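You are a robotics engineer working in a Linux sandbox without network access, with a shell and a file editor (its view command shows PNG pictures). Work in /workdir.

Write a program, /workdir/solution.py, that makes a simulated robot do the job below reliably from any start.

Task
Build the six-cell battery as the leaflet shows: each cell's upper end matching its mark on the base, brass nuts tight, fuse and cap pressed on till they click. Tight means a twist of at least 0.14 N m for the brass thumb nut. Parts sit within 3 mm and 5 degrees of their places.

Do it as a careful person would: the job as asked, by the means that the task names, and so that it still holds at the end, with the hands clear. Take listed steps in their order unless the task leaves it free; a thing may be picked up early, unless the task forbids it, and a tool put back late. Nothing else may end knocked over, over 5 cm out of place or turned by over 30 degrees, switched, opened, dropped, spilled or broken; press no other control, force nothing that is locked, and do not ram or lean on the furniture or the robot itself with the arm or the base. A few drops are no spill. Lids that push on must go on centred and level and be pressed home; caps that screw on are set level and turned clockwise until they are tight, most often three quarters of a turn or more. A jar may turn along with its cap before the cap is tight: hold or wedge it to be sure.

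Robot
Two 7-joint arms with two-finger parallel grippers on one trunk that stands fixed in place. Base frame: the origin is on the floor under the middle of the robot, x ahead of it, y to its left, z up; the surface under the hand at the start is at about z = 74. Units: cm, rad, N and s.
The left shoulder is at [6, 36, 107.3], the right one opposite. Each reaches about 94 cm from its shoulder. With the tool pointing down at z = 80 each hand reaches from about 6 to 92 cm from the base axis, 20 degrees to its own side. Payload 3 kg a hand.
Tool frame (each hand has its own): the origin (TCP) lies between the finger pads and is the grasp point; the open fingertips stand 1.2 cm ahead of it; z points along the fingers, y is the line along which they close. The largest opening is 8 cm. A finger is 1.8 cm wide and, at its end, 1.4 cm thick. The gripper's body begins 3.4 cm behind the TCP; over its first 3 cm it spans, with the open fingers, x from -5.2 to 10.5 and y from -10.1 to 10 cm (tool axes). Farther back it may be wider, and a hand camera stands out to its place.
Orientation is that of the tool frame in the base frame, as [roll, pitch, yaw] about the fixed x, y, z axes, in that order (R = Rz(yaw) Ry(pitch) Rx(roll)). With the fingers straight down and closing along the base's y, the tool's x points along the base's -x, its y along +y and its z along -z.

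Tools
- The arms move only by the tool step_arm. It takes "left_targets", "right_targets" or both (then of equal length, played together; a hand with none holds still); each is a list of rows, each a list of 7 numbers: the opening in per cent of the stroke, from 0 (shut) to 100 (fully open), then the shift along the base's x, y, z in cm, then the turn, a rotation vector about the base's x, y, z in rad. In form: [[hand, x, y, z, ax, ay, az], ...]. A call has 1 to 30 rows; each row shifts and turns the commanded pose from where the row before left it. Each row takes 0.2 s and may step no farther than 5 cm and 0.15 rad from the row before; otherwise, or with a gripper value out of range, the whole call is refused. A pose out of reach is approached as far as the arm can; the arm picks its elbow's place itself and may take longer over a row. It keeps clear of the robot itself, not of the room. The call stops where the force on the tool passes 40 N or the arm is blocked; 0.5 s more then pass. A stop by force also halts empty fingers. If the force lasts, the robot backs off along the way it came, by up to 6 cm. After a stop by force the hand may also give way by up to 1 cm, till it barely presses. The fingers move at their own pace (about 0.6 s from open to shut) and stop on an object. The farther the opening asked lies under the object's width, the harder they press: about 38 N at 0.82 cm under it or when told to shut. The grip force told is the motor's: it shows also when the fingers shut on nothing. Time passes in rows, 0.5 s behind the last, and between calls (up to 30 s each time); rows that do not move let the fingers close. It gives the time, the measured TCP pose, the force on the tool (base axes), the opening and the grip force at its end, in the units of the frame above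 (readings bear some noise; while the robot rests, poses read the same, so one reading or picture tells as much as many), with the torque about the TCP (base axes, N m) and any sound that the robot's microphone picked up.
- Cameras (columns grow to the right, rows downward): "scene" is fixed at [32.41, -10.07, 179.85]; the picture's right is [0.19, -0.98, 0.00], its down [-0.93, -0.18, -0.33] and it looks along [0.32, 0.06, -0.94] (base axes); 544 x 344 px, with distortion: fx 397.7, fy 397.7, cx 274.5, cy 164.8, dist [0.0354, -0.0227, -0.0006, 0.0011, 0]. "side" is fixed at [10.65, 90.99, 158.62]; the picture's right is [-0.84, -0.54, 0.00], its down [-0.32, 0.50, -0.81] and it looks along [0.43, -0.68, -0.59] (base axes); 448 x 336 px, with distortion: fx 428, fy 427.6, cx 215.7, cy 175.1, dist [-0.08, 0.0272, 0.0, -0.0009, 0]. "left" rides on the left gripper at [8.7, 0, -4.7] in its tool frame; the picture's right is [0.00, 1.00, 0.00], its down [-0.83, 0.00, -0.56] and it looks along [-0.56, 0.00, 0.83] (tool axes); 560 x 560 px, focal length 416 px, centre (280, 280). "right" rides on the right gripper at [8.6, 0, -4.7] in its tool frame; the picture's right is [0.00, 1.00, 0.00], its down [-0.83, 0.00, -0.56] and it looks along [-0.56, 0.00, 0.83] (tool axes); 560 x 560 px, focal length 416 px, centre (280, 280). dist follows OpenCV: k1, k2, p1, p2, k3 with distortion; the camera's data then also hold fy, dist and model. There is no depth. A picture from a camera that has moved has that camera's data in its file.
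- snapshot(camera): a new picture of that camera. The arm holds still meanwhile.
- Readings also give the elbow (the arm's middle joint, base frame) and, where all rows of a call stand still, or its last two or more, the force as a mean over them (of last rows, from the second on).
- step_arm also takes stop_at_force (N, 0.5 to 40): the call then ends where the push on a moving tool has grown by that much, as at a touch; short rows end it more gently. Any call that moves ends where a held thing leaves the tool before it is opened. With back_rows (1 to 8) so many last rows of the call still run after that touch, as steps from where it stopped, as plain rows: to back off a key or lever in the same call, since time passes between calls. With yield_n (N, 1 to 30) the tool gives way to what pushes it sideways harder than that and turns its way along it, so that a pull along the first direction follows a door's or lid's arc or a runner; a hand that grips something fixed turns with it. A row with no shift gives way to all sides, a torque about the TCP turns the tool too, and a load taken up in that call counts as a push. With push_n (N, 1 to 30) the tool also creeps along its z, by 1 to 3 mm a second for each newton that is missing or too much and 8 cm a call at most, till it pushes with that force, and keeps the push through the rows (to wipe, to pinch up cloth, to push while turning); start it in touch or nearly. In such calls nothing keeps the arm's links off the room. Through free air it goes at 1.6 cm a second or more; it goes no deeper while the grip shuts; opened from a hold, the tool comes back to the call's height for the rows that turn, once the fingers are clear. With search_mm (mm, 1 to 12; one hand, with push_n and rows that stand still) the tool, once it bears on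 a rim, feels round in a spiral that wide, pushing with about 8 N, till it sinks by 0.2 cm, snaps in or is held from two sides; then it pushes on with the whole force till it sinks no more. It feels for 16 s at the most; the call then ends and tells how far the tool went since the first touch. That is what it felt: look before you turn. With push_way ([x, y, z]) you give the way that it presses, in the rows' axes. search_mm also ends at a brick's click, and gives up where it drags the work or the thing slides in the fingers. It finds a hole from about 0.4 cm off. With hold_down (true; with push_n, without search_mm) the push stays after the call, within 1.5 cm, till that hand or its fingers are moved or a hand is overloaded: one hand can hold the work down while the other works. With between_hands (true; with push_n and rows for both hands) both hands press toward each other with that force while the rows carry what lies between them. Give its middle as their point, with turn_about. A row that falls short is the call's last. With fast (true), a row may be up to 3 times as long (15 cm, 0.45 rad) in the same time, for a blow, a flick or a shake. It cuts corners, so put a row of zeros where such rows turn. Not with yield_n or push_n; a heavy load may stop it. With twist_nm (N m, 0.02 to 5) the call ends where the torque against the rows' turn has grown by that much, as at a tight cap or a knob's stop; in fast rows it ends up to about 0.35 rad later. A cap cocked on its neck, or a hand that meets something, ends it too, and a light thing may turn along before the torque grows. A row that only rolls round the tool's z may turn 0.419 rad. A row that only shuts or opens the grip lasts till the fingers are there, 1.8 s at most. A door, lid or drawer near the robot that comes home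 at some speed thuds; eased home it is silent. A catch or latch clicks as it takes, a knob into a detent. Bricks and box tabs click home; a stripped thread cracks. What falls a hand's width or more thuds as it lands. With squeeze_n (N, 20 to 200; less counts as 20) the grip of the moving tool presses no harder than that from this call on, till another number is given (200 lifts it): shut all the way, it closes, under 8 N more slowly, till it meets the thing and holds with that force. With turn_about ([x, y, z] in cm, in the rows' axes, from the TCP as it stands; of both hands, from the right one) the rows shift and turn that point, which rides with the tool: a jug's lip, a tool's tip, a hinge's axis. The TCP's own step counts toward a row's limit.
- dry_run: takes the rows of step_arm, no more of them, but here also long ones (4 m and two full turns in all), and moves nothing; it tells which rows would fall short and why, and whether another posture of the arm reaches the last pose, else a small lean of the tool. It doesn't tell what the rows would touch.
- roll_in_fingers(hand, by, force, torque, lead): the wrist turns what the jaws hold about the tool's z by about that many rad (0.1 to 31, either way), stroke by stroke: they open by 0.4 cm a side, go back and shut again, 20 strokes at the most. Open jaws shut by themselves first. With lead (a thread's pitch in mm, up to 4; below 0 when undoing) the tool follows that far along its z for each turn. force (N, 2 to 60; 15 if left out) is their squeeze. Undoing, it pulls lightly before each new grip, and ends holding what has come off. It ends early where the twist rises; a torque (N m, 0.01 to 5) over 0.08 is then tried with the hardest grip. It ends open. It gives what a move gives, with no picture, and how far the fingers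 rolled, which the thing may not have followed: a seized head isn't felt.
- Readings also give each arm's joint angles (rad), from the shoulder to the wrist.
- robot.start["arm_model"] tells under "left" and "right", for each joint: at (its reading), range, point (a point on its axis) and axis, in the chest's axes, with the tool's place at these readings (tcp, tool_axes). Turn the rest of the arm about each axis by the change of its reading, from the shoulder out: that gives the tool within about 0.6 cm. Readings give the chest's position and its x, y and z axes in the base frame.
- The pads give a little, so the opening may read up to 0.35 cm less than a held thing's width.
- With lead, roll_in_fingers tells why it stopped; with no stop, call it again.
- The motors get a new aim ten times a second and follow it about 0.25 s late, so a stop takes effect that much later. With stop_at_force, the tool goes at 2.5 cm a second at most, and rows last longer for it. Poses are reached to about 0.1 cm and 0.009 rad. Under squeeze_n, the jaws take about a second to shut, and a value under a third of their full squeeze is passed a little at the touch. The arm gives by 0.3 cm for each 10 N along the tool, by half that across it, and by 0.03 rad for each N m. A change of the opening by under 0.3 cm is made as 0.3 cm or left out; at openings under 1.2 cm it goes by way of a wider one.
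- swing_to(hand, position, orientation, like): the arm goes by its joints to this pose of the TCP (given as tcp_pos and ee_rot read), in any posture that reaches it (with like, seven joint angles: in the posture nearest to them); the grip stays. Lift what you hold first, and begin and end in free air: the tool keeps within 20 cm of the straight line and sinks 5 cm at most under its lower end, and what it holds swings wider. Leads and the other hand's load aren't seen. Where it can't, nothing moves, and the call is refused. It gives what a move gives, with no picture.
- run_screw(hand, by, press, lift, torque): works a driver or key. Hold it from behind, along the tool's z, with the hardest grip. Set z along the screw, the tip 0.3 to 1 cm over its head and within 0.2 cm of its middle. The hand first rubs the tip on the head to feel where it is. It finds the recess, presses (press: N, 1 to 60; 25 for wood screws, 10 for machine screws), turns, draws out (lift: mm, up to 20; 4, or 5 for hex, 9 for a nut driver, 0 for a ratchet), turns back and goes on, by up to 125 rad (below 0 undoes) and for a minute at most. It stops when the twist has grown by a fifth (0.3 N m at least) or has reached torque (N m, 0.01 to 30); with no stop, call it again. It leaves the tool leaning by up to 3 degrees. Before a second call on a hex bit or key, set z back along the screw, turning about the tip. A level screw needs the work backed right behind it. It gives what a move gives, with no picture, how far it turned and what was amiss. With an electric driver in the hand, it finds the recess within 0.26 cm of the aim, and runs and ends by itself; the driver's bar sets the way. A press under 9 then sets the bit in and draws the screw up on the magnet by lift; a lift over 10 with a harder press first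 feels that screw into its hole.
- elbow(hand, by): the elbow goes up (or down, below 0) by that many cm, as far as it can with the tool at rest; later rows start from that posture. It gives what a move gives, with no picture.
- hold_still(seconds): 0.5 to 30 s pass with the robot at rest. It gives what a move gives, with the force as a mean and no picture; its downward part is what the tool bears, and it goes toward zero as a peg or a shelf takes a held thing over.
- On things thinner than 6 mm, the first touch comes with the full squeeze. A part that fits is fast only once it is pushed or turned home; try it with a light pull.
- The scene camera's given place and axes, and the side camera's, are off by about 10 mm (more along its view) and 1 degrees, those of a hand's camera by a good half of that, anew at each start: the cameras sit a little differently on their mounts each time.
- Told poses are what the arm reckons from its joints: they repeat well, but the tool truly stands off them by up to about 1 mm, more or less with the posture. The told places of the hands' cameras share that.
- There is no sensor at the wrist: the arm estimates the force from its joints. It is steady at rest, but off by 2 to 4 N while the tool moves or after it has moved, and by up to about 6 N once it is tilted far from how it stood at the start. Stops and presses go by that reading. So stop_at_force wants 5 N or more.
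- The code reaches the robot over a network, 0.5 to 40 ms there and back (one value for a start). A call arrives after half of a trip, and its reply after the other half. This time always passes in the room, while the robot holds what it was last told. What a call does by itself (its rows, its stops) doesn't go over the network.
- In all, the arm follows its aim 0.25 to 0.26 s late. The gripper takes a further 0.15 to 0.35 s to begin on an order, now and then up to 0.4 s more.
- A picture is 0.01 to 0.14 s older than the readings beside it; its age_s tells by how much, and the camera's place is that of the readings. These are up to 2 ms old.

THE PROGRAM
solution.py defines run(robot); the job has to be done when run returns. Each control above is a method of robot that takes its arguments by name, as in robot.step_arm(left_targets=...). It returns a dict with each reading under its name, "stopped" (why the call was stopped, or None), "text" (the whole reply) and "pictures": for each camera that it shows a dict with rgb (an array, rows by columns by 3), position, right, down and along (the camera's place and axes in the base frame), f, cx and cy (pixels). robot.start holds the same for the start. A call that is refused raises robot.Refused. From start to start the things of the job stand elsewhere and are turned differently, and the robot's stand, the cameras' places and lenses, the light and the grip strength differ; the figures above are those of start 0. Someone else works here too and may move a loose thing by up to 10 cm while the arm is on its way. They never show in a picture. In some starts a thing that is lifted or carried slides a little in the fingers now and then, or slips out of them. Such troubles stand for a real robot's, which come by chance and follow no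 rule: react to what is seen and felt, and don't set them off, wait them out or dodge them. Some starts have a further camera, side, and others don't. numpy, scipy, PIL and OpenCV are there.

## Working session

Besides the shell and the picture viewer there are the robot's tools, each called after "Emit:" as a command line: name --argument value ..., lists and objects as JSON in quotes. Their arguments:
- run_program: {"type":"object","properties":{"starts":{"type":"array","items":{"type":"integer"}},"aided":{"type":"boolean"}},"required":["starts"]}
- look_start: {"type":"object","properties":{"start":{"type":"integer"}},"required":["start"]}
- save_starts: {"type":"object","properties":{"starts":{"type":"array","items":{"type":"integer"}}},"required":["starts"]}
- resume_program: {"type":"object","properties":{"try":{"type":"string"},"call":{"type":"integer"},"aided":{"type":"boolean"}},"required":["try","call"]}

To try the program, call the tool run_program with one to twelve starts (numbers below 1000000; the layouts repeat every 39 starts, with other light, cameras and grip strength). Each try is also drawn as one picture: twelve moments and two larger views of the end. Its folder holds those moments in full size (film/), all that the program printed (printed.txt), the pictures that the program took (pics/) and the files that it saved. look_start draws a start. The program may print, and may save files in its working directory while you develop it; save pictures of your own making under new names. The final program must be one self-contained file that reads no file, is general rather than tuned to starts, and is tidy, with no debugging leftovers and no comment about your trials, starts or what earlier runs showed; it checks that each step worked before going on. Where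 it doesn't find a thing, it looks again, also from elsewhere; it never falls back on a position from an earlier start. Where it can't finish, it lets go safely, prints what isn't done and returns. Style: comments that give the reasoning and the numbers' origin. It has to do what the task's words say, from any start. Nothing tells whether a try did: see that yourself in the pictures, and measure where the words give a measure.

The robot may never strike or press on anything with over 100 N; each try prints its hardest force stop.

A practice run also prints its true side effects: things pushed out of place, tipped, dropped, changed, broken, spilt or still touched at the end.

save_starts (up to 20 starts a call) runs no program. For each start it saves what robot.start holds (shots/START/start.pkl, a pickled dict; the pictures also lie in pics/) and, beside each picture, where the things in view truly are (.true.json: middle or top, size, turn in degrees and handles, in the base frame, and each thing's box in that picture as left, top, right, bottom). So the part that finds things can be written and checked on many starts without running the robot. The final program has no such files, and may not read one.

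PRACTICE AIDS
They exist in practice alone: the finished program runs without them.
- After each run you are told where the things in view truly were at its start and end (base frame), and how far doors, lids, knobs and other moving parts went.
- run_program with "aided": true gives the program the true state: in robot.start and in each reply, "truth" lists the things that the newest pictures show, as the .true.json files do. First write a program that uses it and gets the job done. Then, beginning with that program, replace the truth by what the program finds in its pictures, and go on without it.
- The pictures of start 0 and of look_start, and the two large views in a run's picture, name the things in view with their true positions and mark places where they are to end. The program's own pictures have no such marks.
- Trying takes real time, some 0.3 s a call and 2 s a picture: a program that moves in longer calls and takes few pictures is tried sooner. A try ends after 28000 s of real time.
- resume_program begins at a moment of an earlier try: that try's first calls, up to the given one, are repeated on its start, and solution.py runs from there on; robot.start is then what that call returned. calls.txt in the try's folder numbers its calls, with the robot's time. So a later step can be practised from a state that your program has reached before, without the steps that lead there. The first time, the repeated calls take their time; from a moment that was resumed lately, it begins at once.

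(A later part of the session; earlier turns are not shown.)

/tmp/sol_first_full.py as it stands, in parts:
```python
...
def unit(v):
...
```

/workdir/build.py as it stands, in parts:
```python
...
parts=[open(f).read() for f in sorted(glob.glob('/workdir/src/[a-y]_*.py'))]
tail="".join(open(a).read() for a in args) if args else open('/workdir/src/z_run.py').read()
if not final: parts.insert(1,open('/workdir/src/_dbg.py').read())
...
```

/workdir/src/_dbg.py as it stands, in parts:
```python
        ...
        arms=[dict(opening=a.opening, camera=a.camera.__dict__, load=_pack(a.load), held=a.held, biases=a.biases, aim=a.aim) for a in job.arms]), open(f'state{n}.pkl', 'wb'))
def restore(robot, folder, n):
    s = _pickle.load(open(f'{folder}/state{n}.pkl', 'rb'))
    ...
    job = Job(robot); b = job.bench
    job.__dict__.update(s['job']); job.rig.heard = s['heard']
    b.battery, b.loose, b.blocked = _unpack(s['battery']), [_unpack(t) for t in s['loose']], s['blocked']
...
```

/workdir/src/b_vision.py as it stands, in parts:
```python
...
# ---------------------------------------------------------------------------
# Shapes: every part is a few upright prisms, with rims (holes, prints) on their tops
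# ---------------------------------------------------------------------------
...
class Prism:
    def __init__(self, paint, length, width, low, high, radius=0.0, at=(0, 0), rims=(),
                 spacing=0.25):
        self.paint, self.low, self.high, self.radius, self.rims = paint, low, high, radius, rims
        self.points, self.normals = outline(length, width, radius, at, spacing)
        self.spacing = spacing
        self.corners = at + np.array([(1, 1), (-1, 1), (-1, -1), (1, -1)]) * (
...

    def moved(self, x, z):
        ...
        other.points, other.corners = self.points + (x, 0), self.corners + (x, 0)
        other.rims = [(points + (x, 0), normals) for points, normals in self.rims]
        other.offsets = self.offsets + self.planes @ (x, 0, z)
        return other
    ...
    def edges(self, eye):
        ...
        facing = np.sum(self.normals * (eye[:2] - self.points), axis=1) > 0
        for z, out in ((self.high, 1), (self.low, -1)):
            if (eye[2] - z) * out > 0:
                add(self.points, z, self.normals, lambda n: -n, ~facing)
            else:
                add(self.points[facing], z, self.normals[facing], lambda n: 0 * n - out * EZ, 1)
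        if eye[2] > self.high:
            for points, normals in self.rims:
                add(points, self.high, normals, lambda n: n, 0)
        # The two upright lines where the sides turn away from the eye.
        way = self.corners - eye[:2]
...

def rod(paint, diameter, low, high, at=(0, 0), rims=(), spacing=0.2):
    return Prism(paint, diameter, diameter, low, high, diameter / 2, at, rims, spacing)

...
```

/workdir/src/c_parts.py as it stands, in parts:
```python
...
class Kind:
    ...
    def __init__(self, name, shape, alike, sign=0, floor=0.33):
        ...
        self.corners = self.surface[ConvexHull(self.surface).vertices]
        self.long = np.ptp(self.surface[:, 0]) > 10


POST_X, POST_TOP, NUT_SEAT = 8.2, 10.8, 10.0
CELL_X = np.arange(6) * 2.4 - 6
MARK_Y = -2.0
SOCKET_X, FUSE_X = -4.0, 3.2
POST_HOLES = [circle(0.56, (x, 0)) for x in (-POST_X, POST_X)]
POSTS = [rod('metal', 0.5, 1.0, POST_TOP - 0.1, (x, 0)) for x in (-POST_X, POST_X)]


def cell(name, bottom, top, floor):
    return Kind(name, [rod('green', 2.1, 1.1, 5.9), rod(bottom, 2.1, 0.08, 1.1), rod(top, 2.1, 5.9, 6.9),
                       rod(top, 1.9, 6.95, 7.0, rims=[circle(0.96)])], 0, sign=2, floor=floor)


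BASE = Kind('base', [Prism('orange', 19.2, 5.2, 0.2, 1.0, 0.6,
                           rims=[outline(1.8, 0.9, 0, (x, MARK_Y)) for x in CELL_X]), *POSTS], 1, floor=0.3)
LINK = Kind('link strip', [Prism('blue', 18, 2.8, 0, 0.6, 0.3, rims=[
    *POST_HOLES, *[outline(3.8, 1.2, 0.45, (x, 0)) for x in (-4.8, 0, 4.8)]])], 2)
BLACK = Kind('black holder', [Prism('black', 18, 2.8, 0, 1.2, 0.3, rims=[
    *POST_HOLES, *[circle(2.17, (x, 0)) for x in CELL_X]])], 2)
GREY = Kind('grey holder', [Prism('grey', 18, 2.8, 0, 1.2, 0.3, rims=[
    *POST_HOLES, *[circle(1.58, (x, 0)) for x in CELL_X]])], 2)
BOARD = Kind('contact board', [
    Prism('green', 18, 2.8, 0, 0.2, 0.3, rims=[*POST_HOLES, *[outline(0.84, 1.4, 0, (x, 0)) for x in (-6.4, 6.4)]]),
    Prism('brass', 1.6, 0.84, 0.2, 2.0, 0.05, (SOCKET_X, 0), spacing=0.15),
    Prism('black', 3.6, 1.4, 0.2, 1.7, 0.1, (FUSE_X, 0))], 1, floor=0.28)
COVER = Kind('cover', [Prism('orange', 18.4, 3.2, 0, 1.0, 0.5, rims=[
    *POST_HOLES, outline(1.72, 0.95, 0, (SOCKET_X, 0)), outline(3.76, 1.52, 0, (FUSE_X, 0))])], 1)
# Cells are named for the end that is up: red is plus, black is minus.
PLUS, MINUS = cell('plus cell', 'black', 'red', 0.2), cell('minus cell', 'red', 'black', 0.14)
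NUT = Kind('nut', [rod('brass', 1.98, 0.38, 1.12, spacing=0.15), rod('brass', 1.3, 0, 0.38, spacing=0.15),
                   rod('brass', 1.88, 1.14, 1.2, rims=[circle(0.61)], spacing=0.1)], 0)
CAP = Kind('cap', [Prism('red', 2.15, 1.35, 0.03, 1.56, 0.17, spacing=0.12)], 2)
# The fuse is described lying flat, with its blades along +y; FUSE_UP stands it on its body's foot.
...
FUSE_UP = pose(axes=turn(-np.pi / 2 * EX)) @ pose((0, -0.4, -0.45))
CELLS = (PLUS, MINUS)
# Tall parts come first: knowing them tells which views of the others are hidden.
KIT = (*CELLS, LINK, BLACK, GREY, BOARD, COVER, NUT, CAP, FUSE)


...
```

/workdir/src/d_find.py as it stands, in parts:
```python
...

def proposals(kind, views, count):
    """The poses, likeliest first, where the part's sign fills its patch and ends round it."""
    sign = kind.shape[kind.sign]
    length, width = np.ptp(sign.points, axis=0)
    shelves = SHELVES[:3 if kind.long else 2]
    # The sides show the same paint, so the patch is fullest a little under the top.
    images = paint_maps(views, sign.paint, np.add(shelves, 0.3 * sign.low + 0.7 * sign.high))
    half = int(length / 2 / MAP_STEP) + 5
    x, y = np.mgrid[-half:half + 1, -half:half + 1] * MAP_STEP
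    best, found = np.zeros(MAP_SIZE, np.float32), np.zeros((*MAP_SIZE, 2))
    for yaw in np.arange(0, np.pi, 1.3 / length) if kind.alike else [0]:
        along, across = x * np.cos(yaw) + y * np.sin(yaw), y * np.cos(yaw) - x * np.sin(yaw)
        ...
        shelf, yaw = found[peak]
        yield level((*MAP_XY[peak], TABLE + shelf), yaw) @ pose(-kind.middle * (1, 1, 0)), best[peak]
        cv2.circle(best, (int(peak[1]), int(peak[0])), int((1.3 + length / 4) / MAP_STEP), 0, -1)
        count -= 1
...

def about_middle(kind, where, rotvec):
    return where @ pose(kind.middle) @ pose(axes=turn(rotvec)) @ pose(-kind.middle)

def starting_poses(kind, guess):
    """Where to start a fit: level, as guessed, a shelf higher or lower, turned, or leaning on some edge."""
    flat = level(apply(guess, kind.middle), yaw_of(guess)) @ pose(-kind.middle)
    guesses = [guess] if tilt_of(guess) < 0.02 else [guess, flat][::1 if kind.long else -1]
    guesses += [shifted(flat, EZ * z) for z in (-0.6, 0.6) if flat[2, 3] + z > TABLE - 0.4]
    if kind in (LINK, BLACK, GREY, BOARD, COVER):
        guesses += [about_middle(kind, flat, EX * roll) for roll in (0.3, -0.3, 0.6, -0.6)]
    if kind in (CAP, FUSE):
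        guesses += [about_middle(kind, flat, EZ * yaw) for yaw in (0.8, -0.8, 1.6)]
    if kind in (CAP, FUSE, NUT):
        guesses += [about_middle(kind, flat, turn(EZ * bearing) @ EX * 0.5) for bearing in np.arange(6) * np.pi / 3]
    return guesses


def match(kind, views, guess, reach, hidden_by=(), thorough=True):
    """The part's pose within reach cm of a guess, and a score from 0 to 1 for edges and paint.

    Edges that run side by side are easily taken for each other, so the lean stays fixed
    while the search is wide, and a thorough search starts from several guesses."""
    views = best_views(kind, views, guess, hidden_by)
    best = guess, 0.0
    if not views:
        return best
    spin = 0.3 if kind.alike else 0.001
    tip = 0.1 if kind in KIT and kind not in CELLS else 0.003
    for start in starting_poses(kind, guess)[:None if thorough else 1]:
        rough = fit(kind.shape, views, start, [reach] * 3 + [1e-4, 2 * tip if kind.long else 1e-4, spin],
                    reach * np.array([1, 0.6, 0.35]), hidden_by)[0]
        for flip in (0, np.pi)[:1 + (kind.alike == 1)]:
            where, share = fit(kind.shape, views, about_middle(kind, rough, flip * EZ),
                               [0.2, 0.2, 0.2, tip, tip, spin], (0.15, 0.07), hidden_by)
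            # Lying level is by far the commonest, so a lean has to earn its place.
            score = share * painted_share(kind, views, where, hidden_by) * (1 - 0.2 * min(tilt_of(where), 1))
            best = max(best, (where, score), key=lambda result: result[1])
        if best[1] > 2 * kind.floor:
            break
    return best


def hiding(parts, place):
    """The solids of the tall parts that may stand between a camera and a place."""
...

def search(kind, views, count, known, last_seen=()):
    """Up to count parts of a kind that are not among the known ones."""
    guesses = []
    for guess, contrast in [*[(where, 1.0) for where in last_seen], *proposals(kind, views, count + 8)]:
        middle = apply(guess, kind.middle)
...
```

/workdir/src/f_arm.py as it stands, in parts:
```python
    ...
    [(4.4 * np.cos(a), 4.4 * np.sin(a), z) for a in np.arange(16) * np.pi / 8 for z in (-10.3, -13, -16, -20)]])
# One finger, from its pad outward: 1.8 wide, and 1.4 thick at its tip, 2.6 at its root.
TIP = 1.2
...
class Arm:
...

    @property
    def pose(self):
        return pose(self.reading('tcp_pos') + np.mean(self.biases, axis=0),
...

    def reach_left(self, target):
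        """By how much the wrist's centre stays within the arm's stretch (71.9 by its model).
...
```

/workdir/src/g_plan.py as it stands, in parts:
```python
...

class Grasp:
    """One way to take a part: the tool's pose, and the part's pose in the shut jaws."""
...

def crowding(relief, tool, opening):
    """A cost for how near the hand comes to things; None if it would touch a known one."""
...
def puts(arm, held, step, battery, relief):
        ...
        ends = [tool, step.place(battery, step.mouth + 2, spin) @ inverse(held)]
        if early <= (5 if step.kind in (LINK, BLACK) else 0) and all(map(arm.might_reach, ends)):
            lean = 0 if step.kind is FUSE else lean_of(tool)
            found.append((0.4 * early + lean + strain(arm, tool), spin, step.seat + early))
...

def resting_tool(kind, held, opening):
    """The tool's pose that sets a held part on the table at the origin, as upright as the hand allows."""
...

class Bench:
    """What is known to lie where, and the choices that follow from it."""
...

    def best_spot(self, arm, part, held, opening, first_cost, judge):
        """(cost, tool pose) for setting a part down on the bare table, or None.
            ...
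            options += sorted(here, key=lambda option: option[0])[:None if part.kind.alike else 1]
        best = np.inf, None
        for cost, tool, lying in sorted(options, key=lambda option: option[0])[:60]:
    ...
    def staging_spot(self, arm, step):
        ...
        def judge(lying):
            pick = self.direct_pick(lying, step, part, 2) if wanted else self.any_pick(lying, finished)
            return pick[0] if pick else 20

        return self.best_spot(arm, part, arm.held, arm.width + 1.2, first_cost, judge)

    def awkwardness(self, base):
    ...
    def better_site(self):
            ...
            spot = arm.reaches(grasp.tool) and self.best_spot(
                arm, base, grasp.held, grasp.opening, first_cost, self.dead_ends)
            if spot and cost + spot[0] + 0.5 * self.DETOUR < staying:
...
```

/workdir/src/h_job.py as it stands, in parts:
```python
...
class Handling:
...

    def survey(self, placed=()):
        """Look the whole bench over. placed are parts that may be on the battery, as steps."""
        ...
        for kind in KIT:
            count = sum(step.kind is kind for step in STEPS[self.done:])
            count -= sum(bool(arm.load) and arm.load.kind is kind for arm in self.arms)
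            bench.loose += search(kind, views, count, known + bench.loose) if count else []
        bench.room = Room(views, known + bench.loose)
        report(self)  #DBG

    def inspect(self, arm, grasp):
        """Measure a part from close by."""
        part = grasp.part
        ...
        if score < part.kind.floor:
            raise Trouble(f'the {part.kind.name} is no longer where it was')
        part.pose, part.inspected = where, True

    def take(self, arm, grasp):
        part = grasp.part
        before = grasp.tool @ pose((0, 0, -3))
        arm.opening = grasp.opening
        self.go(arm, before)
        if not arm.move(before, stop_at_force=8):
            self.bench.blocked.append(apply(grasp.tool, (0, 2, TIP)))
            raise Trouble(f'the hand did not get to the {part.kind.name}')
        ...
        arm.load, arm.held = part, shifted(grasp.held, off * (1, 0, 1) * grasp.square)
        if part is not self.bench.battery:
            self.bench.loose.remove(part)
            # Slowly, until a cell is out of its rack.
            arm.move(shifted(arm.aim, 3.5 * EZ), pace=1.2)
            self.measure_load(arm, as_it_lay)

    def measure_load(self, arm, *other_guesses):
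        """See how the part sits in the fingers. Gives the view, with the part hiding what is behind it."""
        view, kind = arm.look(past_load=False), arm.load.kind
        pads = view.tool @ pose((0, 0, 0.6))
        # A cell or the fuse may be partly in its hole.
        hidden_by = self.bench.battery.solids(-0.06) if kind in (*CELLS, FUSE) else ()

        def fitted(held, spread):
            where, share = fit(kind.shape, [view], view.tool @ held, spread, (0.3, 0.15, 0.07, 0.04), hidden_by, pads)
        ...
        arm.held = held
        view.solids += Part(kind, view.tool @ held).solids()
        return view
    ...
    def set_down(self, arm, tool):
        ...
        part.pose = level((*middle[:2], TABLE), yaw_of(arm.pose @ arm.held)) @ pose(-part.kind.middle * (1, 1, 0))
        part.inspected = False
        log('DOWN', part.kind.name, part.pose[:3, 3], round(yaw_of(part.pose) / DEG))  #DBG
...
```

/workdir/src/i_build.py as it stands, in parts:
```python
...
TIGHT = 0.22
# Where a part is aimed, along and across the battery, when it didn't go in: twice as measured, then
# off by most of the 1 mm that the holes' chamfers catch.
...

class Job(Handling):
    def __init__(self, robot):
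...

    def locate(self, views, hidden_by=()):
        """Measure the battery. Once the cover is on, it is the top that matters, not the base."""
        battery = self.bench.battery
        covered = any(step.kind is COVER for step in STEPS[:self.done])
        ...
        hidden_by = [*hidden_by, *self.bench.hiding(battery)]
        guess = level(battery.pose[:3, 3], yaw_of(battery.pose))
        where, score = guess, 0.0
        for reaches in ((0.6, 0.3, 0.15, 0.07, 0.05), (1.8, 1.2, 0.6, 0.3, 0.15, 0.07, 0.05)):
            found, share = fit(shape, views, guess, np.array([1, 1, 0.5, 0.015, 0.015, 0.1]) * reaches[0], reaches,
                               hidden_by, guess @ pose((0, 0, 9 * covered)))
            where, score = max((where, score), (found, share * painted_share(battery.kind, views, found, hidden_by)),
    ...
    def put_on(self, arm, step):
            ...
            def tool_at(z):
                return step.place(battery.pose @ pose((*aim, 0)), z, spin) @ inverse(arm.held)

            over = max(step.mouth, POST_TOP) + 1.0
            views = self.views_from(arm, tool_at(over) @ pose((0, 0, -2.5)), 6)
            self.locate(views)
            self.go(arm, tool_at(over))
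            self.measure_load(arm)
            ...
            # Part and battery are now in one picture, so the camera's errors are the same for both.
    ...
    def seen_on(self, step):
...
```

```bash
cd /workdir; cp -r src old/src_ctx6; python3 - <<'E'
import re
def sub(f, a, b, n=1):
    s=open(f).read(); assert s.count(a)>=1, (f,a); assert n!=1 or s.count(a)==1,(f,a,s.count(a)); open(f,'w').write(s.replace(a,b))
# ---- vision: under-rims
f='src/b_vision.py'
sub(f,"# Shapes: every part is a few upright prisms, with rims (holes, prints) on their tops","# Shapes: every part is a few upright prisms, with rims (holes, prints) on top or underneath")
sub(f,"""at=(0, 0), rims=(),
                 spacing=0.25):
        self.paint, self.low, self.high, self.radius, self.rims = paint, low, high, radius, rims
""","""at=(0, 0), rims=(),
                 spacing=0.25, under=()):
        self.paint, self.low, self.high, self.radius = paint, low, high, radius
        self.rims, self.under = rims, under
""")
sub(f,"""        other.rims = [(points + (x, 0), normals) for points, normals in self.rims]
""","""        other.rims, other.under = [(points + (x, 0), normals) for points, normals in self.rims], ()
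""")
sub(f,"""        for z, out in ((self.high, 1), (self.low, -1)):
            if (eye[2] - z) * out > 0:
                add(self.points, z, self.normals, lambda n: -n, ~facing)
            else:
                add(self.points[facing], z, self.normals[facing], lambda n: 0 * n - out * EZ, 1)
        if eye[2] > self.high:
            for points, normals in self.rims:
                add(points, self.high, normals, lambda n: n, 0)
""","""        for z, out, rims in ((self.high, 1, self.rims), (self.low, -1, self.under)):
            if (eye[2] - z) * out > 0:
                add(self.points, z, self.normals, lambda n: -n, ~facing)
                for points, normals in rims:
                    add(points, z, normals, lambda n: n, 0)
            else:
                add(self.points[facing], z, self.normals[facing], lambda n: 0 * n - out * EZ, 1)
""")
sub(f,"""def rod(paint, diameter, low, high, at=(0, 0), rims=(), spacing=0.2):
    return Prism(paint, diameter, diameter, low, high, diameter / 2, at, rims, spacing)""",
"""def rod(paint, diameter, low, high, at=(0, 0), rims=(), spacing=0.2, under=()):
    return Prism(paint, diameter, diameter, low, high, diameter / 2, at, rims, spacing, under)""")
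# ---- parts: lies
f='src/c_parts.py'
sub(f,"""        self.long = np.ptp(self.surface[:, 0]) > 10

""","""        self.long = np.ptp(self.surface[:, 0]) > 10

    def lie(self, where):
        \"\"\"The part's pose in the frame of the side that it rests on: its own frame if it is upright.

        Otherwise that frame's origin is under its middle, and its top points along x, or down.\"\"\"
        up = where[2, :3]
        if not toppled(where):
            return np.eye(4)
        side = unit(up * (1, 1, 0))
        if self.alike:
            side = np.sign(side) * np.eye(3)[np.abs(side).argmax()]
        axes = turn(np.pi * EX) if up[2] < -0.7 else np.array([EZ, np.cross(side, EZ), side])
        return pose(-np.r_[axes[:2] @ self.middle, (self.corners @ axes[2]).min()], axes)

    def rest_frame(self, where):
        return where @ inverse(self.lie(where))

    def flat(self, where, height=None):
        \"\"\"The nearest pose that rests flat on a side: at a height, or with the middle where it is.\"\"\"
        lie = self.lie(where)
        frame = level(apply(where, self.middle), yaw_of(self.rest_frame(where))) @ pose(-apply(lie, self.middle))
        return (frame if height is None else at_height(frame, height)) @ lie

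    def turned(self, where, rotvec):
        \"\"\"The pose turned about the part's middle, in the axes of its rest frame.\"\"\"
        return where @ pose(self.middle, turn(rotvec @ self.lie(where)[:3, :3])) @ pose(-self.middle)


def toppled(where):
    return where[2, 2] < 0.7

""")
sub(f,"rod('brass', 1.3, 0, 0.38, spacing=0.15),","\n                   rod('brass', 1.3, 0, 0.38, spacing=0.15, under=[circle(0.61)]),")
sub(f,"rod('brass', 1.98, 0.38, 1.12, spacing=0.15), \n","rod('brass', 1.98, 0.38, 1.12, spacing=0.15),\n")
sub(f,"0.17, spacing=0.12)], 2)","0.17, spacing=0.12, under=[outline(1.7, 0.92, spacing=0.12)])], 2)")
sub(f,"CELLS = (PLUS, MINUS)\n","CELLS, SMALL = (PLUS, MINUS), (NUT, CAP, FUSE)\n")
sub(f,"COVER, NUT, CAP, FUSE)\n","COVER, *SMALL)\n")
# ---- find
f='src/d_find.py'
sub(f,'''def proposals(kind, views, count):
    """The poses, likeliest first, where the part's sign fills its patch and ends round it."""
    sign = kind.shape[kind.sign]
    length, width = np.ptp(sign.points, axis=0)
    shelves = SHELVES[:3 if kind.long else 2]
    # The sides show the same paint, so the patch is fullest a little under the top.
    images = paint_maps(views, sign.paint, np.add(shelves, 0.3 * sign.low + 0.7 * sign.high))
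''','''def proposals(kind, views, count, lie=np.eye(4)):
    """The poses, likeliest first, where the part's sign fills its patch and ends round it."""
    sign = 0 if toppled(lie) else kind.sign
    points = apply(lie, kind.faces[sign][:, :3])
    length, width, height = np.ptp(points, axis=0)
    shelves = SHELVES[:3 if kind.long else 2]
    # The sides show the same paint, so the patch is fullest a little under the top.
    images = paint_maps(views, kind.shape[sign].paint, np.add(shelves, points[:, 2].max() - 0.3 * height))
''')
sub(f,"if kind.alike else [0]:","if kind.alike or toppled(lie) else [0]:")
sub(f,"""        yield level((*MAP_XY[peak], TABLE + shelf), yaw) @ pose(-kind.middle * (1, 1, 0)), best[peak]
""","""        yield level((*MAP_XY[peak], TABLE + shelf), yaw) @ pose(-apply(lie, kind.middle) * (1, 1, 0)) @ lie, best[peak]
""")
s=open(f).read()
a=s.index('def about_middle'); b=s.index('def hiding')
s=s[:a]+'''def starting_poses(kind, guess):
    """Where to start a fit: flat, as guessed, a shelf higher or lower, turned, or leaning on some edge."""
    flat = kind.flat(guess)
    guesses = [guess] if tilt_of(kind.rest_frame(guess)) < 0.02 else [guess, flat][::1 if kind.long else -1]
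    guesses += [shifted(flat, EZ * z) for z in (-0.6, 0.6) if kind.rest_frame(flat)[2, 3] + z > TABLE - 0.4]
    if kind in (LINK, BLACK, GREY, BOARD, COVER):
        guesses += [kind.turned(flat, EX * roll) for roll in (0.3, -0.3, 0.6, -0.6)]
    if kind in (CAP, FUSE) or kind is NUT and toppled(guess):
        guesses += [kind.turned(flat, EZ * yaw) for yaw in (0.8, -0.8, 1.6)]
    if kind in SMALL:
        guesses += [kind.turned(flat, turn(EZ * bearing) @ EX * 0.5) for bearing in np.arange(6) * np.pi / 3]
    return guesses


def match(kind, views, guess, reach, hidden_by=(), thorough=True):
    """The part's pose within reach cm of a guess, and a score from 0 to 1 for edges and paint.

    Edges that run side by side are easily taken for each other, so the lean stays fixed
    while the search is wide, and a thorough search starts from several guesses."""
    views = best_views(kind, views, guess, hidden_by)
    best = guess, 0.0
    if not views:
        return best
    sideways = abs(guess[2, 2]) < 0.7
    spin = 0.3 if kind.alike or sideways else 0.001
    tip = 0.1 if kind in KIT and (kind not in CELLS or sideways) else 0.003
    for start in starting_poses(kind, guess)[:None if thorough else 1]:
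        rough = fit(kind.shape, views, start, [reach] * 3 + [1e-4, 2 * tip if kind.long else 1e-4, spin],
                    reach * np.array([1, 0.6, 0.35]), hidden_by, kind.rest_frame(start))[0]
        for flip in (0, np.pi)[:1 + (kind.alike == 1 or sideways)]:
            where = kind.turned(rough, flip * EZ)
            where, share = fit(kind.shape, views, where, [0.2, 0.2, 0.2, tip, tip, spin], (0.15, 0.07), hidden_by,
                               kind.rest_frame(where))
            # Lying flat is by far the commonest, so a lean has to earn its place.
            score = share * painted_share(kind, views, where, hidden_by) * (1 - 0.2 * tilt_of(kind.rest_frame(where)))
            best = max(best, (where, score), key=lambda result: result[1])
        if best[1] > 2 * kind.floor:
            break
    return best


'''+s[b:]
open(f,'w').write(s)
sub(f,'''def search(kind, views, count, known, last_seen=()):
    """Up to count parts of a kind that are not among the known ones."""
    guesses = []
    for guess, contrast in [*[(where, 1.0) for where in last_seen], *proposals(kind, views, count + 8)]:''',
'''def search(kind, views, count, known, last_seen=(), lie=np.eye(4)):
    """Up to count parts of a kind that lie in that way and are not among the known ones."""
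    guesses = []
    for guess, contrast in [*[(where, 1.0) for where in last_seen], *proposals(kind, views, count + 8, lie)]:''')
E
cat dev.py; cat tfind.py | head -50
```

```text
import glob,pickle,json,sys,os
exec("".join(open(f).read() for f in sorted(glob.glob("/workdir/src/[a-y]_*.py"))))
QUICK=False
def log(*a): pass
from mont import mont
np.set_printoptions(precision=3,suppress=True,linewidth=160)
def draw(view,shape,where,scale=2,reach=None,crop=True,hidden=(),img=None):
    im=cv2.resize(view.rgb[:,:,::-1],None,fx=scale,fy=scale,interpolation=cv2.INTER_CUBIC) if img is None else img
    f=find_edges(view,shape,where,reach or 0.05,hidden)
    px=view.project(apply(where,f[:,:3]))
    for p,r in zip(px,f):
        ok=r[7]>0.25 and abs(r[8])<1
        cv2.circle(im,tuple(np.round(((p+0.5)*scale-0.5)*16).astype(int)),12,(0,255,0) if ok else (255,0,255),-1,cv2.LINE_AA,4)
    if crop and len(px):
        lo=np.maximum((px.min(0)-15)*scale,0).astype(int); hi=((px.max(0)+15)*scale).astype(int)
        im=im[lo[1]:hi[1],lo[0]:hi[0]]
    return im
def rectify(view,where,z,xr,yr,res=0.01):
    xs=np.arange(xr[0],xr[1],res); ys=np.arange(yr[1],yr[0],-res)
    X,Y=np.meshgrid(xs,ys); P=np.stack([X,Y,0*X+z],-1)
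    px=view.project(apply(where,P)).astype(np.float32)
    return cv2.remap(view.rgb[:,:,::-1].copy(),px,None,cv2.INTER_CUBIC)
def grid(im,xr,yr,res,step=1.0):
    im=im.copy()
    for x in np.arange(np.ceil(xr[0]/step)*step,xr[1],step):
        c=int(round((x-xr[0])/res)); im[::4,min(c,im.shape[1]-1)]=(255,255,0); cv2.putText(im,f'{x:g}',(c+2,10),0,0.35,(255,255,0),1)
    for y in np.arange(np.ceil(yr[0]/step)*step,yr[1],step):
        r=int(round((yr[1]-y)/res)); im[min(r,im.shape[0]-1),::4]=(255,255,0); cv2.putText(im,f'{y:g}',(2,r-2),0,0.35,(255,255,0),1)
    return im
def loadpic(path):
    d=json.load(open(path+'.json')); d['rgb']=cv2.imread(path+'.png')[:,:,::-1].copy(); return d
def tune(make,par,views,guess,spread,rng=0.12,rounds=2,keys=None,hidden=()):
    par=dict(par); w,q=fit(make(**par),views,guess,spread,hidden_by=hidden)
    for it in range(rounds):
        for k in keys or par:
            vals=par[k]+np.linspace(-rng,rng,13)/(1+it); cs=[]
            for v in vals:
                if v<0 and k.startswith('r'): cs.append(9); continue
                sh=make(**{**par,k:v})
                w2,_=fit(sh,views,w,spread,(0.08,),hidden_by=hidden)
                f=np.vstack([find_edges(V,sh,w2,0.05,hidden) for V in views])
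                cs.append(np.sum(f[:,7]*np.minimum(np.abs(f[:,8]),1.5))/f[:,7].sum())
            par[k]=float(vals[np.argmin(cs)])
            w,q=fit(make(**par),views,w,spread,(0.1,0.05),hidden_by=hidden)
    print({k:round(v,3) for k,v in par.items()},'q',round(q,2),'cost',round(min(cs),3),w[:3,3],rotvec_of(w[:3,:3])/DEG)
    return par,w
def kept(run):
    d=sorted(glob.glob(f'/workdir/runs/{run}*'))[0]
    K=pickle.load(open(d+'/kept.pkl','rb'))
    fs=sorted([f for f in glob.glob(d+'/pics/*_left.png')+glob.glob(d+'/pics/*_right.png')],key=lambda f:int(os.path.basename(f).split('_')[0]))
    fs=fs[-len(K):]; V=[]; cams={'left':Camera(),'right':Camera()}
    for k,f in zip(K,fs):
        p=dict(k['pic'],rgb=cv2.imread(f)[:,:,::-1].copy())
        cams[k['side']].mount=k['mount']; cams[k['side']].white=k.get('white',cams[k['side']].white)
        v=View(p,cams[k['side']],finger_solids(k['tool'],k['width'])); v.side=k['side']; v.width=k['width']; v.file=f; V.append(v)
    return V
def loglines(run): return open(sorted(glob.glob(f'/workdir/runs/{run}*'))[0]+'/log.txt').read().splitlines()
def pics_between(run,t0,t1):
    return [int(l.split()[2]) for l in loglines(run) if len(l.split())>2 and l.split()[1]=='picture' and t0<float(l.split()[0])<t1]
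def pics_before(run,pattern):
    import re
    out=[];last=None
    for l in loglines(run):
        w=l.split()
        if len(w)>2 and w[1]=='picture': last=int(w[2])
        elif re.search(pattern,l): out.append((last,l))
    return out
from ds import *
import time
names=[a for a in sys.argv[1:] if not a.isdigit()] or list(KINDS)
for s in [int(a) for a in sys.argv[1:] if a.isdigit()] or starts():
    S,C=load(s); V=S['left']+S['right']; t0=time.time(); out=[]; known=[]
    for n in names:
        T=[t for m,t in truth_of(s) if m==n]; K=KINDS[n]
        P=search(K,V,len(T),known); known+=P; F=[(p.pose,p.score) for p in P]
        o=[]
        for k,(w,sc) in enumerate(F):
            c=apply(w,(K.surface.min(0)+K.surface.max(0))/2)
            t=min(T,key=lambda t:distance(t['centre'],c)); d=distance(t['centre'],c)
            dy=wrap(yaw_of(w)-t['yaw']*DEG)/DEG
            if K.alike==2: dy=(dy+90)%180-90
            if K.alike==0: dy=0
            tt=abs(t['tilt']-90) if n=='fuse' else t['tilt']%180
            bad=d>.35 or abs(dy)>5 or abs(tilt_of(w)/DEG-tt)>6
            o.append(f"{sc:.2f}"+(f"!d{d:.1f}y{dy:.0f}t{tilt_of(w)/DEG:.0f}/{tt}" if bad else ''))
        if len(F)<len(T): o.append('MISSING')
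        out.append(n[:4]+' '+','.join(o))
    if len(names)==len(KINDS): pickle.dump([(p.kind.name,p.pose) for p in known],open(f'/workdir/tmp/parts{s}.pkl','wb'))
    print(s,' '.join(out),f'{time.time()-t0:.0f}s',flush=True)
```

```bash
cd /workdir; cat > tmp/sub.py <<'E'
def sub(f, a, b, n=1):
    f='/workdir/src/'+f; s=open(f).read(); assert s.count(a)>=1, (f,a); assert n!=1 or s.count(a)==1,(f,a,s.count(a)); open(f,'w').write(s.replace(a,b))
def between(f, a, b, new):
    f='/workdir/src/'+f; s=open(f).read(); i=s.index(a); j=s.index(b,i) if b else len(s); open(f,'w').write(s[:i]+new+s[j:])
E
python3 - <<'E'
exec(open('tmp/sub.py').read())
f='f_arm.py'
between(f,"    def reach_left","    @property\n    def parked",'''    def wrist(self, tool):
        """The wrist's centre: 20.7 behind the TCP and 8.8 off the tool's axis, toward the shoulder."""
        along, outward = tool[:3, 2], unit((tool[:3, 3] - self.shoulder) * (1, 1, 0))
        return tool[:3, 3] - 20.7 * along - 8.8 * unit(outward - along * (outward @ along))

    def wrist_clear(self, relief, tool):
        """Whether the wrist, a ball of 8 cm radius, stays over things; it comes low when the tool leans far."""
        return headroom(np.maximum(relief.wide, relief.clutter), self.wrist(tool) + 8 * BOWL) > 0.5

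    def reach_left(self, target):
        """By how much the wrist's centre stays within the arm's stretch, which is 71.9 by its model."""
        return 71.9 - distance(self.wrist(target), self.shoulder)

    def might_reach(self, target):
        # The last joint turns 164 degrees each way; 10 are kept for the rough reckoning.
        return self.reach_left(target) > 0.8 and abs(self.wrist_turn(target)) < 154 * DEG

''')
sub(f,"# One finger, from its pad","BOWL = unit(block_points((-1, 1), (-1, 1), (-1, 0), 0.3))\n# One finger, from its pad")
f='g_plan.py'
between(f,"class Grasp:","def crowding",'''def toppled_holds(kind, lie):
    """Holds for a toppled part, in its rest frame: across its top end, or else from top to bottom."""
    length, width, height = np.ptp(apply(lie, kind.corners), axis=0)
    floor = max(height / 2 - 0.8, 0.1)
    across = [((max(length / 2 - 1, 0), 0, height / 2), yaw, width, floor, 0) for yaw in (0, np.pi)]
    return across + [((0, 0, height / 2), yaw, length, floor, 0) for yaw in (np.pi / 2, -np.pi / 2)]


class Grasp:
    """One way to take a part: the tool's pose, and the part's pose in the shut jaws."""

    def __init__(self, part, hold, pitch, skew):
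        point, yaw, self.width, floor, cost = hold
        self.part, self.square = part, not skew.any()
        lie = part.kind.lie(part.pose)
        # The lower corner of a fingertip, 0.9 from its middle, just keeps its height.
        ahead = TIP - (point[2] - floor - 0.9 * abs(np.sin(pitch))) / np.cos(pitch)
        centred = inverse(lie) @ pose(point, tool_axes(yaw, lean_toward(yaw, pitch)))
        self.opening = min(self.width + 1.2 + 1.5 * abs(skew[1]), STROKE)
        tool = part.pose @ centred @ pose(axes=turn((skew[0], 0, skew[1]))) @ pose((0, 0, -ahead))
        # A finger that dips beside the part has to stay over what the part rests on.
        rests_on = max(apply(part.pose, part.kind.corners)[:, 2].min(), TABLE - 0.1) + 0.05
        lowest = apply(tool, finger_points(self.opening))[:, 2].min()
        shallow = max(rests_on - lowest, 0) / max(-tool[2, 2], 0.3)
        self.tool = tool @ pose((0, 0, -shallow))
        self.held = inverse(centred @ pose((0, 0, -ahead - shallow)))
        self.bite = point[2] * 2 - floor - shallow
        # For a toppled part, what counts is how far the tool leans once the part is upright.
        lean = 1.5 * lean_of(centred) if toppled(lie) else lean_of(tool)
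        self.cost = cost + 2 * lean + 4 * np.abs(skew).sum() + 2 * shallow


def grasps(part, skewed):
    """Square grasps, or skewed ones, that leave the pads at least 3 mm of the part."""
    kind = BASE if part.kind in BUILT else part.kind
    if kind in (BASE, *CELLS) and skewed:
        return []
    skews = SKEWS[1:None if kind in (CAP, FUSE) else 7] if skewed else SKEWS[:1]
    holds = toppled_holds(kind, kind.lie(part.pose)) if toppled(part.pose) else HOLDS[kind]
    found = [Grasp(part, hold, pitch, skew) for hold in holds for skew in skews
             for pitch in PITCHES[:1 if kind is BASE else None]]
    return [grasp for grasp in found if grasp.bite > 0.3]


''')
sub(f,"""        if early <= (5 if step.kind in (LINK, BLACK) else 0) and all(map(arm.might_reach, ends)):
""","""        if early > (5 if step.kind in (LINK, BLACK) else 0):
            continue
        if all(map(arm.might_reach, ends)) and arm.wrist_clear(relief, tool):
""")
between(f,"def resting_tool","class Bench",'''def restings(kind, held, opening):
    """(lie, tool pose in the rest frame) for the ways to set a held part down, most upright first.

    The tool leans about its line of closing as far as the table lets it. What is then less than
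    30 degrees short of a side falls onto that side; a tall cell has to stand straight."""
    found = {}
    for pitch in np.arange(-70, 71) * DEG:
        tool = pose(axes=tool_axes(0, lean_toward(0, pitch)))
        low = apply(tool, np.vstack([apply(held, kind.corners), finger_points(opening)]))[:, 2].min()
        tool = shifted(tool, -low * EZ)
        flat = kind.flat(tool @ held, 0)
        askew, rank = tilt_of(kind.rest_frame(tool @ held)), round(tilt_of(flat) / np.pi * 2)
        if apply(tool, HAND)[:, 2].min() > 0.4 and askew < (6 if kind in CELLS else 30) * DEG:
            option = askew + 0.01 * abs(pitch), kind.lie(flat), inverse(kind.rest_frame(flat)) @ tool
            found[rank] = min(found.get(rank, option), option, key=lambda option: option[0])
    # Only cells rest safely on their other end, and only small things on their side.
    return [found[rank][1:] for rank in sorted(found) if rank == 0 or not kind.long and rank == 1]


''')
sub(f,"    # Only cells rest safely on their other end, and only small things on their side.\n","")
between(f,"    def best_spot","        best = np.inf, None",'''    def best_spot(self, arm, part, lie, resting, opening, first_cost, judge):
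        """(cost, tool pose) for setting a part down on the bare table, or None.

        first_cost rates a spot quickly; judge, which is slow, rates the part lying there."""
        relief = self.relief(part)
        taken = cv2.dilate(((relief.narrow > 0) | ~self.room.bare).astype(np.uint8), disc(1.5))
        footprint = apply(lie, part.kind.surface[::len(part.kind.surface) // 150])
        options = []
        for x, y in itertools.product(np.arange(40, 74, 2.0), np.arange(-30, 27, 2.0)):
            here = []
            for yaw in yaw_of(part.pose) + np.arange(12) * 30 * DEG:
                spot = level((x, y, TABLE), yaw)
                tool = spot @ resting
                if not taken[map_cells(apply(spot, footprint))].any() and arm.might_reach(tool):
                    cost = crowding(relief, tool, opening)
                    if cost is not None and arm.wrist_clear(relief, tool):
                        lying = Part(part.kind, spot @ lie)
                        here.append((cost + strain(arm, tool) + first_cost(lying), tool, lying))
            options += sorted(here, key=lambda option: option[0])[:None if part.kind.alike or toppled(lie) else 1]
''')
sub(f,"""            pick = self.direct_pick(lying, step, part, 2) if wanted else self.any_pick(lying, finished)
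            return pick[0] if pick else 20

        return self.best_spot(arm, part, arm.held, arm.width + 1.2, first_cost, judge)
""","""            ready = wanted and not toppled(lying.pose)
            pick = self.direct_pick(lying, step, part, 2) if ready else self.any_pick(lying, finished)
            return pick[0] if pick else 20

        opening = min(arm.width + 1.2, STROKE)
        return next(filter(None, (self.best_spot(arm, part, *way, opening, first_cost, judge)
                                  for way in restings(part.kind, arm.held, opening))), None)
""")
sub(f,"""                arm, base, grasp.held, grasp.opening, first_cost, self.dead_ends)""",
"""                arm, base, np.eye(4), inverse(grasp.held), grasp.opening, first_cost, self.dead_ends)""")

f='h_job.py'
sub(f,"""        bench.room = Room(""","""        # A part that is not found upright may have toppled.
        for kind in (*CELLS, *SMALL):
            count = self.missing(kind)
            bench.loose += search(kind, views, count, known + bench.loose, lie=kind.lie(ON_ITS_SIDE)) if count else []
        bench.room = Room(""")
sub(f,"""            count = sum(step.kind is kind for step in STEPS[self.done:])
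            count -= sum(bool(arm.load) and arm.load.kind is kind for arm in self.arms)
            bench.loose += search(kind, views, count, known + bench.loose) if count else []
        # A part that is not found upright may have toppled.
        for kind in (*CELLS, *SMALL):
            count = self.missing(kind)
            bench.loose += search(kind, views, count, known + bench.loose, lie=kind.lie(ON_ITS_SIDE)) if count else []
""","""            bench.loose += search(kind, views, self.missing(kind, placed), known + bench.loose)
        # What is not found upright may have toppled.
        for kind in (*CELLS, *SMALL):
            bench.loose += search(kind, views, self.missing(kind, placed), known + bench.loose,
                                  lie=kind.lie(pose(axes=turn(np.pi / 2 * EY))))
""")
sub(f,'''    def survey(self''','''    def missing(self, kind, placed):
        """How many parts of a kind are neither on the battery, nor in a hand, nor seen on the bench."""
        parts = [*self.bench.loose, *[arm.load for arm in self.arms if arm.load]]
        return sum(step.kind is kind for step in STEPS[self.done:]) - sum(part.kind is kind for part in parts)

    def survey(self''')
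sub(f,"self.missing(kind, placed)","self.missing(kind)",2)
sub(f,"def missing(self, kind, placed)","def missing(self, kind)")
sub(f,"""            raise Trouble(f'the {part.kind.name} is no longer where it was')
        part.pose, part.inspected = where, True
""","""            raise Trouble(f'the {part.kind.name} is no longer where it was')
        # The camera looks at a slant, so an error in height is one in place too; a shelf's height is exact.
        frame = part.kind.rest_frame(where)
        shelf = TABLE + min(SHELVES[:2], key=lambda shelf: abs(TABLE + shelf - frame[2, 3]))
        if part.kind in SMALL and tilt_of(frame) < 5 * DEG and abs(shelf - frame[2, 3]) < 0.25:
            where = part.kind.flat(where, shelf)
            where = fit(part.kind.shape, views, where, [0.3, 0.3, 1e-3, 1e-4, 1e-4, 0.05 if part.kind.alike else 1e-3],
                        (0.3, 0.15, 0.07), self.bench.hiding(part), part.kind.rest_frame(where))[0]
        part.pose, part.inspected = where, True
""")
between(f,"        def fitted(held, spread)","        view.solids += Part(kind, view.tool @ held)",'''        def fitted(held, spread, frame=pads):
            where, share = fit(kind.shape, [view], view.tool @ held, spread, (0.3, 0.15, 0.07, 0.04), hidden_by, frame)
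            return inverse(view.tool) @ where, share * painted_share(kind, [view], where, hidden_by)

        # Between flat pads a part can slide along them and swing about the line of closing.
        slid = [pose((x, 0, 0.6 + z), turn(swing * EY)) @ pose((0, 0, -0.6)) @ arm.held
                for swing in (0, 0.12, -0.12, 0.3, -0.3, 0.6, -0.6) for x, z in ((0, 0), (0, 0.5), (0.5, 0), (-0.5, 0))]
        held, score = arm.held, 0.0
        if kind in SMALL:
            # One view tells a small part's distance and lean poorly. They are known better from
            # how it was taken, unless it has done more than slide down.
            up = (view.tool @ arm.held)[:3, 2]
            across = unit(np.cross(pads[:3, 1], up))
            frame = pose(pads[:3, 3], np.column_stack([across, np.cross(up, across), up]))
            held, score = fitted(arm.held, [0.002, 0.05, 0.2, 0.001, 0.001, 0.02 if kind.alike else 0.001], frame)
            score *= 1.3
        k = -1  #DBG
        for k, guess in enumerate([slid[0], *other_guesses, *slid[1:]]):
            if score > 1.4 * kind.floor:
                break
            askew = 0.1 if 0 < k <= len(other_guesses) else 0.01
            found, merit = fitted(guess, [0.3, 0.1, 0.3, askew, 0.1, askew])
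            # A small box looks much the same after a swing, so a swing has to earn its place.
            merit *= 1 - 0.6 * min(np.linalg.norm(difference(arm.held, found)[3:]), 0.6) * (k > len(other_guesses))
            held, score = max((held, score), (found, merit), key=lambda fit: fit[1])
        change = inverse(arm.held @ pose(kind.middle)) @ held @ pose(kind.middle)  #DBG
        log('HELD', kind.name, round(score, 2), k, difference(np.eye(4), change))  #DBG
        if score < 0.6 * kind.floor:
            raise Trouble(f'the {kind.name} could not be made out in the fingers')
        arm.held = held
''')
between(f,"        if part is not self.bench.battery:\n            # It may have slid","        part.inspected = False",'''        if part is not self.bench.battery:
            # It may have slid on the way. Then the tool stops that much higher; a swing needs a new plan.
            before = arm.held
            self.measure_load(arm)
            if part.kind in CELLS and np.linalg.norm(difference(before, arm.held)[3:]) > 5 * DEG:
                return
            low = [apply(tool @ held, part.kind.corners)[:, 2].min() for held in (before, arm.held)]
            tool = shifted(tool, max(low[0] - low[1], 0) * EZ)
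        arm.move(shifted(tool, 0.05 * EZ), pace=0.5, stop_at_force=6)
        part.pose = part.kind.flat(arm.pose @ arm.held, TABLE)
''')

f='i_build.py'
between(f,"# Where a part is aimed","class Job",'''# Where a part is aimed when it didn't go in: off by most of the 1 mm that the chamfers catch, and
# first across the line of closing, which is the way that the camera looks and measures worst.
AIMS = [(0, 0), (0, 0), (0.09, 0), (-0.09, 0), (0.18, 0), (-0.18, 0), (0, 0.09), (0, -0.09)]


''')
sub(f,'''    def locate(self, views, hidden_by=()):
        """Measure the battery. Once the cover is on, it is the top that matters, not the base."""
''','''    def locate(self, views, hidden_by=(), firm=False):
        """Measure the battery. Once the cover is on, it is the top that matters, not the base.

        firm takes its height and level as known, which leaves less doubt about its place."""
''')
sub(f,"""        guess = level(battery.pose[:3, 3], yaw_of(battery.pose))
""","""        guess = level((*battery.pose[:2, 3], TABLE), yaw_of(battery.pose))
        spread = np.array([1, 1, 0.002, 1e-4, 1e-4, 0.1] if firm else [1, 1, 0.5, 0.015, 0.015, 0.1])
""")
sub(f,"""fit(shape, views, guess, np.array([1, 1, 0.5, 0.015, 0.015, 0.1]) * reaches[0], reaches,
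                               hidden_by, guess @ pose((0, 0, 9 * covered)))""","""fit(shape, views, guess, spread * reaches[0], reaches, hidden_by,
                               guess @ pose((0, 0, 9 * covered)))""")
sub(f,"""                return step.place(battery.pose @ pose((*aim, 0)), z, spin) @ inverse(arm.held)
""","""                tool = step.place(battery.pose, z, spin) @ inverse(arm.held)
                return shifted(tool, aim[0] * np.cross(tool[:3, 1], EZ) + aim[1] * tool[:3, 1])
""")
sub(f,"self.locate(views)\n","self.locate(views, firm=step.kind in SMALL)\n")
sub(f,"self.locate([*views, self.measure_load(arm)])","self.locate([*views, self.measure_load(arm)], firm=step.kind in SMALL)")
sub(f,"step.seat)).solids())\n","step.seat)).solids(), kind in (FUSE, CAP))\n")
sub(f,"""            # A nut is tightened later, and the next strip pushes the link strip down.
            seated = over < {NUT: 0.42 + QUICK, LINK: 2.0}""","""            over -= QUICK * (step.kind is NUT)  #DBG
            # A nut is tightened later, and the next strip pushes the link strip down.
            seated = over < {NUT: 0.42, LINK: 2.0}""")
sub(f,"""        if where is None or self.height_of(step, where) > step.seat + 0.12 + QUICK:""","""        if QUICK: return  #DBG
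        if where is None or self.height_of(step, where) > step.seat + 0.12:""")
sub(f,"""        first, second = [step for step in STEPS if step.kind is NUT]
""","""        first, second = [step for step in STEPS if step.kind is NUT]
        if QUICK: self.tight = True; return True  #DBG
""")
sub(f,"        if QUICK: return  #DBG\n","")
sub(f,"            if QUICK: break  #DBG\n            self.grip_nut(arm, nut, 0, 200)","            self.grip_nut(arm, nut, 0, 200)")
sub(f,"""        if not self.done and not self.holder():  #DBG
          self.persist(self.place_base)
          self.persist(self.clear_site)
""","""        self.persist(self.place_base)
        self.persist(self.clear_site)
""")
sub(f,"""        site = self.bench.better_site()
""","""        if RESUME: return True  #DBG
        site = self.bench.better_site()
""")
sub(f,"""        if self.holder():
            self.set_aside(self.holder(), None)""","""        if RESUME: return True  #DBG
        if self.holder():
            self.set_aside(self.holder(), None)""")
sub(f,"""            self.fetch(step, parts)
        elif""","""            # A toppled one comes first, before the battery grows and hems it in.
            self.fetch(step, [part for part in parts if toppled(part.pose)] or parts)
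        elif""")
f='z_run.py'
between(f,"    robot = robot if","    try:","""    robot = prepare(robot)  #DBG
    job = Job(robot)
    restore(job)  #DBG
""")
f='_dbg.py'
between(f,"def restore","    job.__dict__.update","""def prepare(robot):
    robot = Counting(robot, RESUME[1] if RESUME else 0)
    if RESUME:
        l, r = robot.snapshot(camera='left'), robot.snapshot(camera='right')
        robot.start = {**robot.hold_still(seconds=0.5), 'pictures': {**l['pictures'], **r['pictures']}}
    return robot
def restore(job):
    if not RESUME: return
    folder, n = RESUME
    s = _pickle.load(open(f'{folder}/state{n}.pkl', 'rb')); b = job.bench
""")
f='d_find.py'
sub(f,'''    guesses = []
    for guess, contrast in''','''    if count < 1:
        return []
    guesses = []
    for guess, contrast in''')
E
python3 build.py --quick; cat > tlying.py <<'E'
from dev import *
import time
for run in ('035_start57','035_start61'):
    V=kept(run); L=loglines(run)
    idx=[i for i,l in enumerate(L) if 'SURVEYED' in l]
    for i in idx[1:]:
        pics=[int(l.split()[2]) for l in L[:i] if len(l.split())>2 and l.split()[1]=='picture'][-18:]
        views=[V[k] for k in pics]; t=time.time()
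        P=search(PLUS,views,1,[],lie=PLUS.lie(pose(axes=turn(np.pi/2*EY))))
        tr=[l for l in L[:i] if 'TRUTH' in l and 'cover' in l][-1]
        import re
        print(run,[(p.middle,p.pose[:3,2],round(p.score,2)) for p in P],[x for x in re.findall(r'cell\[[^\]]*\]y-?\d+t\d+',tr) if 20<int(x.split('t')[1])<160],round(time.time()-t,1))
E
python3 tlying.py
```

```text
2163 lines
035_start57 [] [] 2.7
035_start57 [(array([ 70.866, -37.578,  75.21 ]), array([-0.918,  0.395,  0.016]), np.float64(0.27))] ['cell[72.3, -32.7, 75.4]y61t84'] 2.4
035_start57 [(array([ 70.437, -37.419,  75.189]), array([-0.923,  0.383, -0.018]), np.float64(0.47))] ['cell[70.5, -37.4, 75.0]y67t90'] 0.8
035_start57 [(array([ 70.484, -37.461,  75.066]), array([-0.92 ,  0.39 , -0.015]), np.float64(0.48))] ['cell[70.5, -37.4, 75.0]y67t90'] 0.8
035_start57 [(array([ 70.392, -37.408,  75.304]), array([-0.921,  0.389, -0.005]), np.float64(0.51))] ['cell[70.5, -37.4, 75.0]y67t90'] 0.9
035_start57 [(array([ 71.357, -37.796,  75.153]), array([-0.919,  0.393,  0.011]), np.float64(0.31))] ['cell[70.5, -37.4, 75.0]y67t90'] 2.4
035_start57 [(array([ 70.483, -37.415,  75.14 ]), array([-0.921,  0.389, -0.02 ]), np.float64(0.56))] ['cell[70.5, -37.4, 75.0]y67t90'] 0.8Traceback (most recent call last):
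  File "/workdir/tlying.py", line 10, in <module>
    tr=[l for l in L[:i] if 'TRUTH' in l and 'cover' in l][-1]
       ~~~~~~~~~~~~~~~~~~~~~~~~~~~~~~~~~~~~~~~~~~~~~~~~~~~^^^^
IndexError: list index out of range
```

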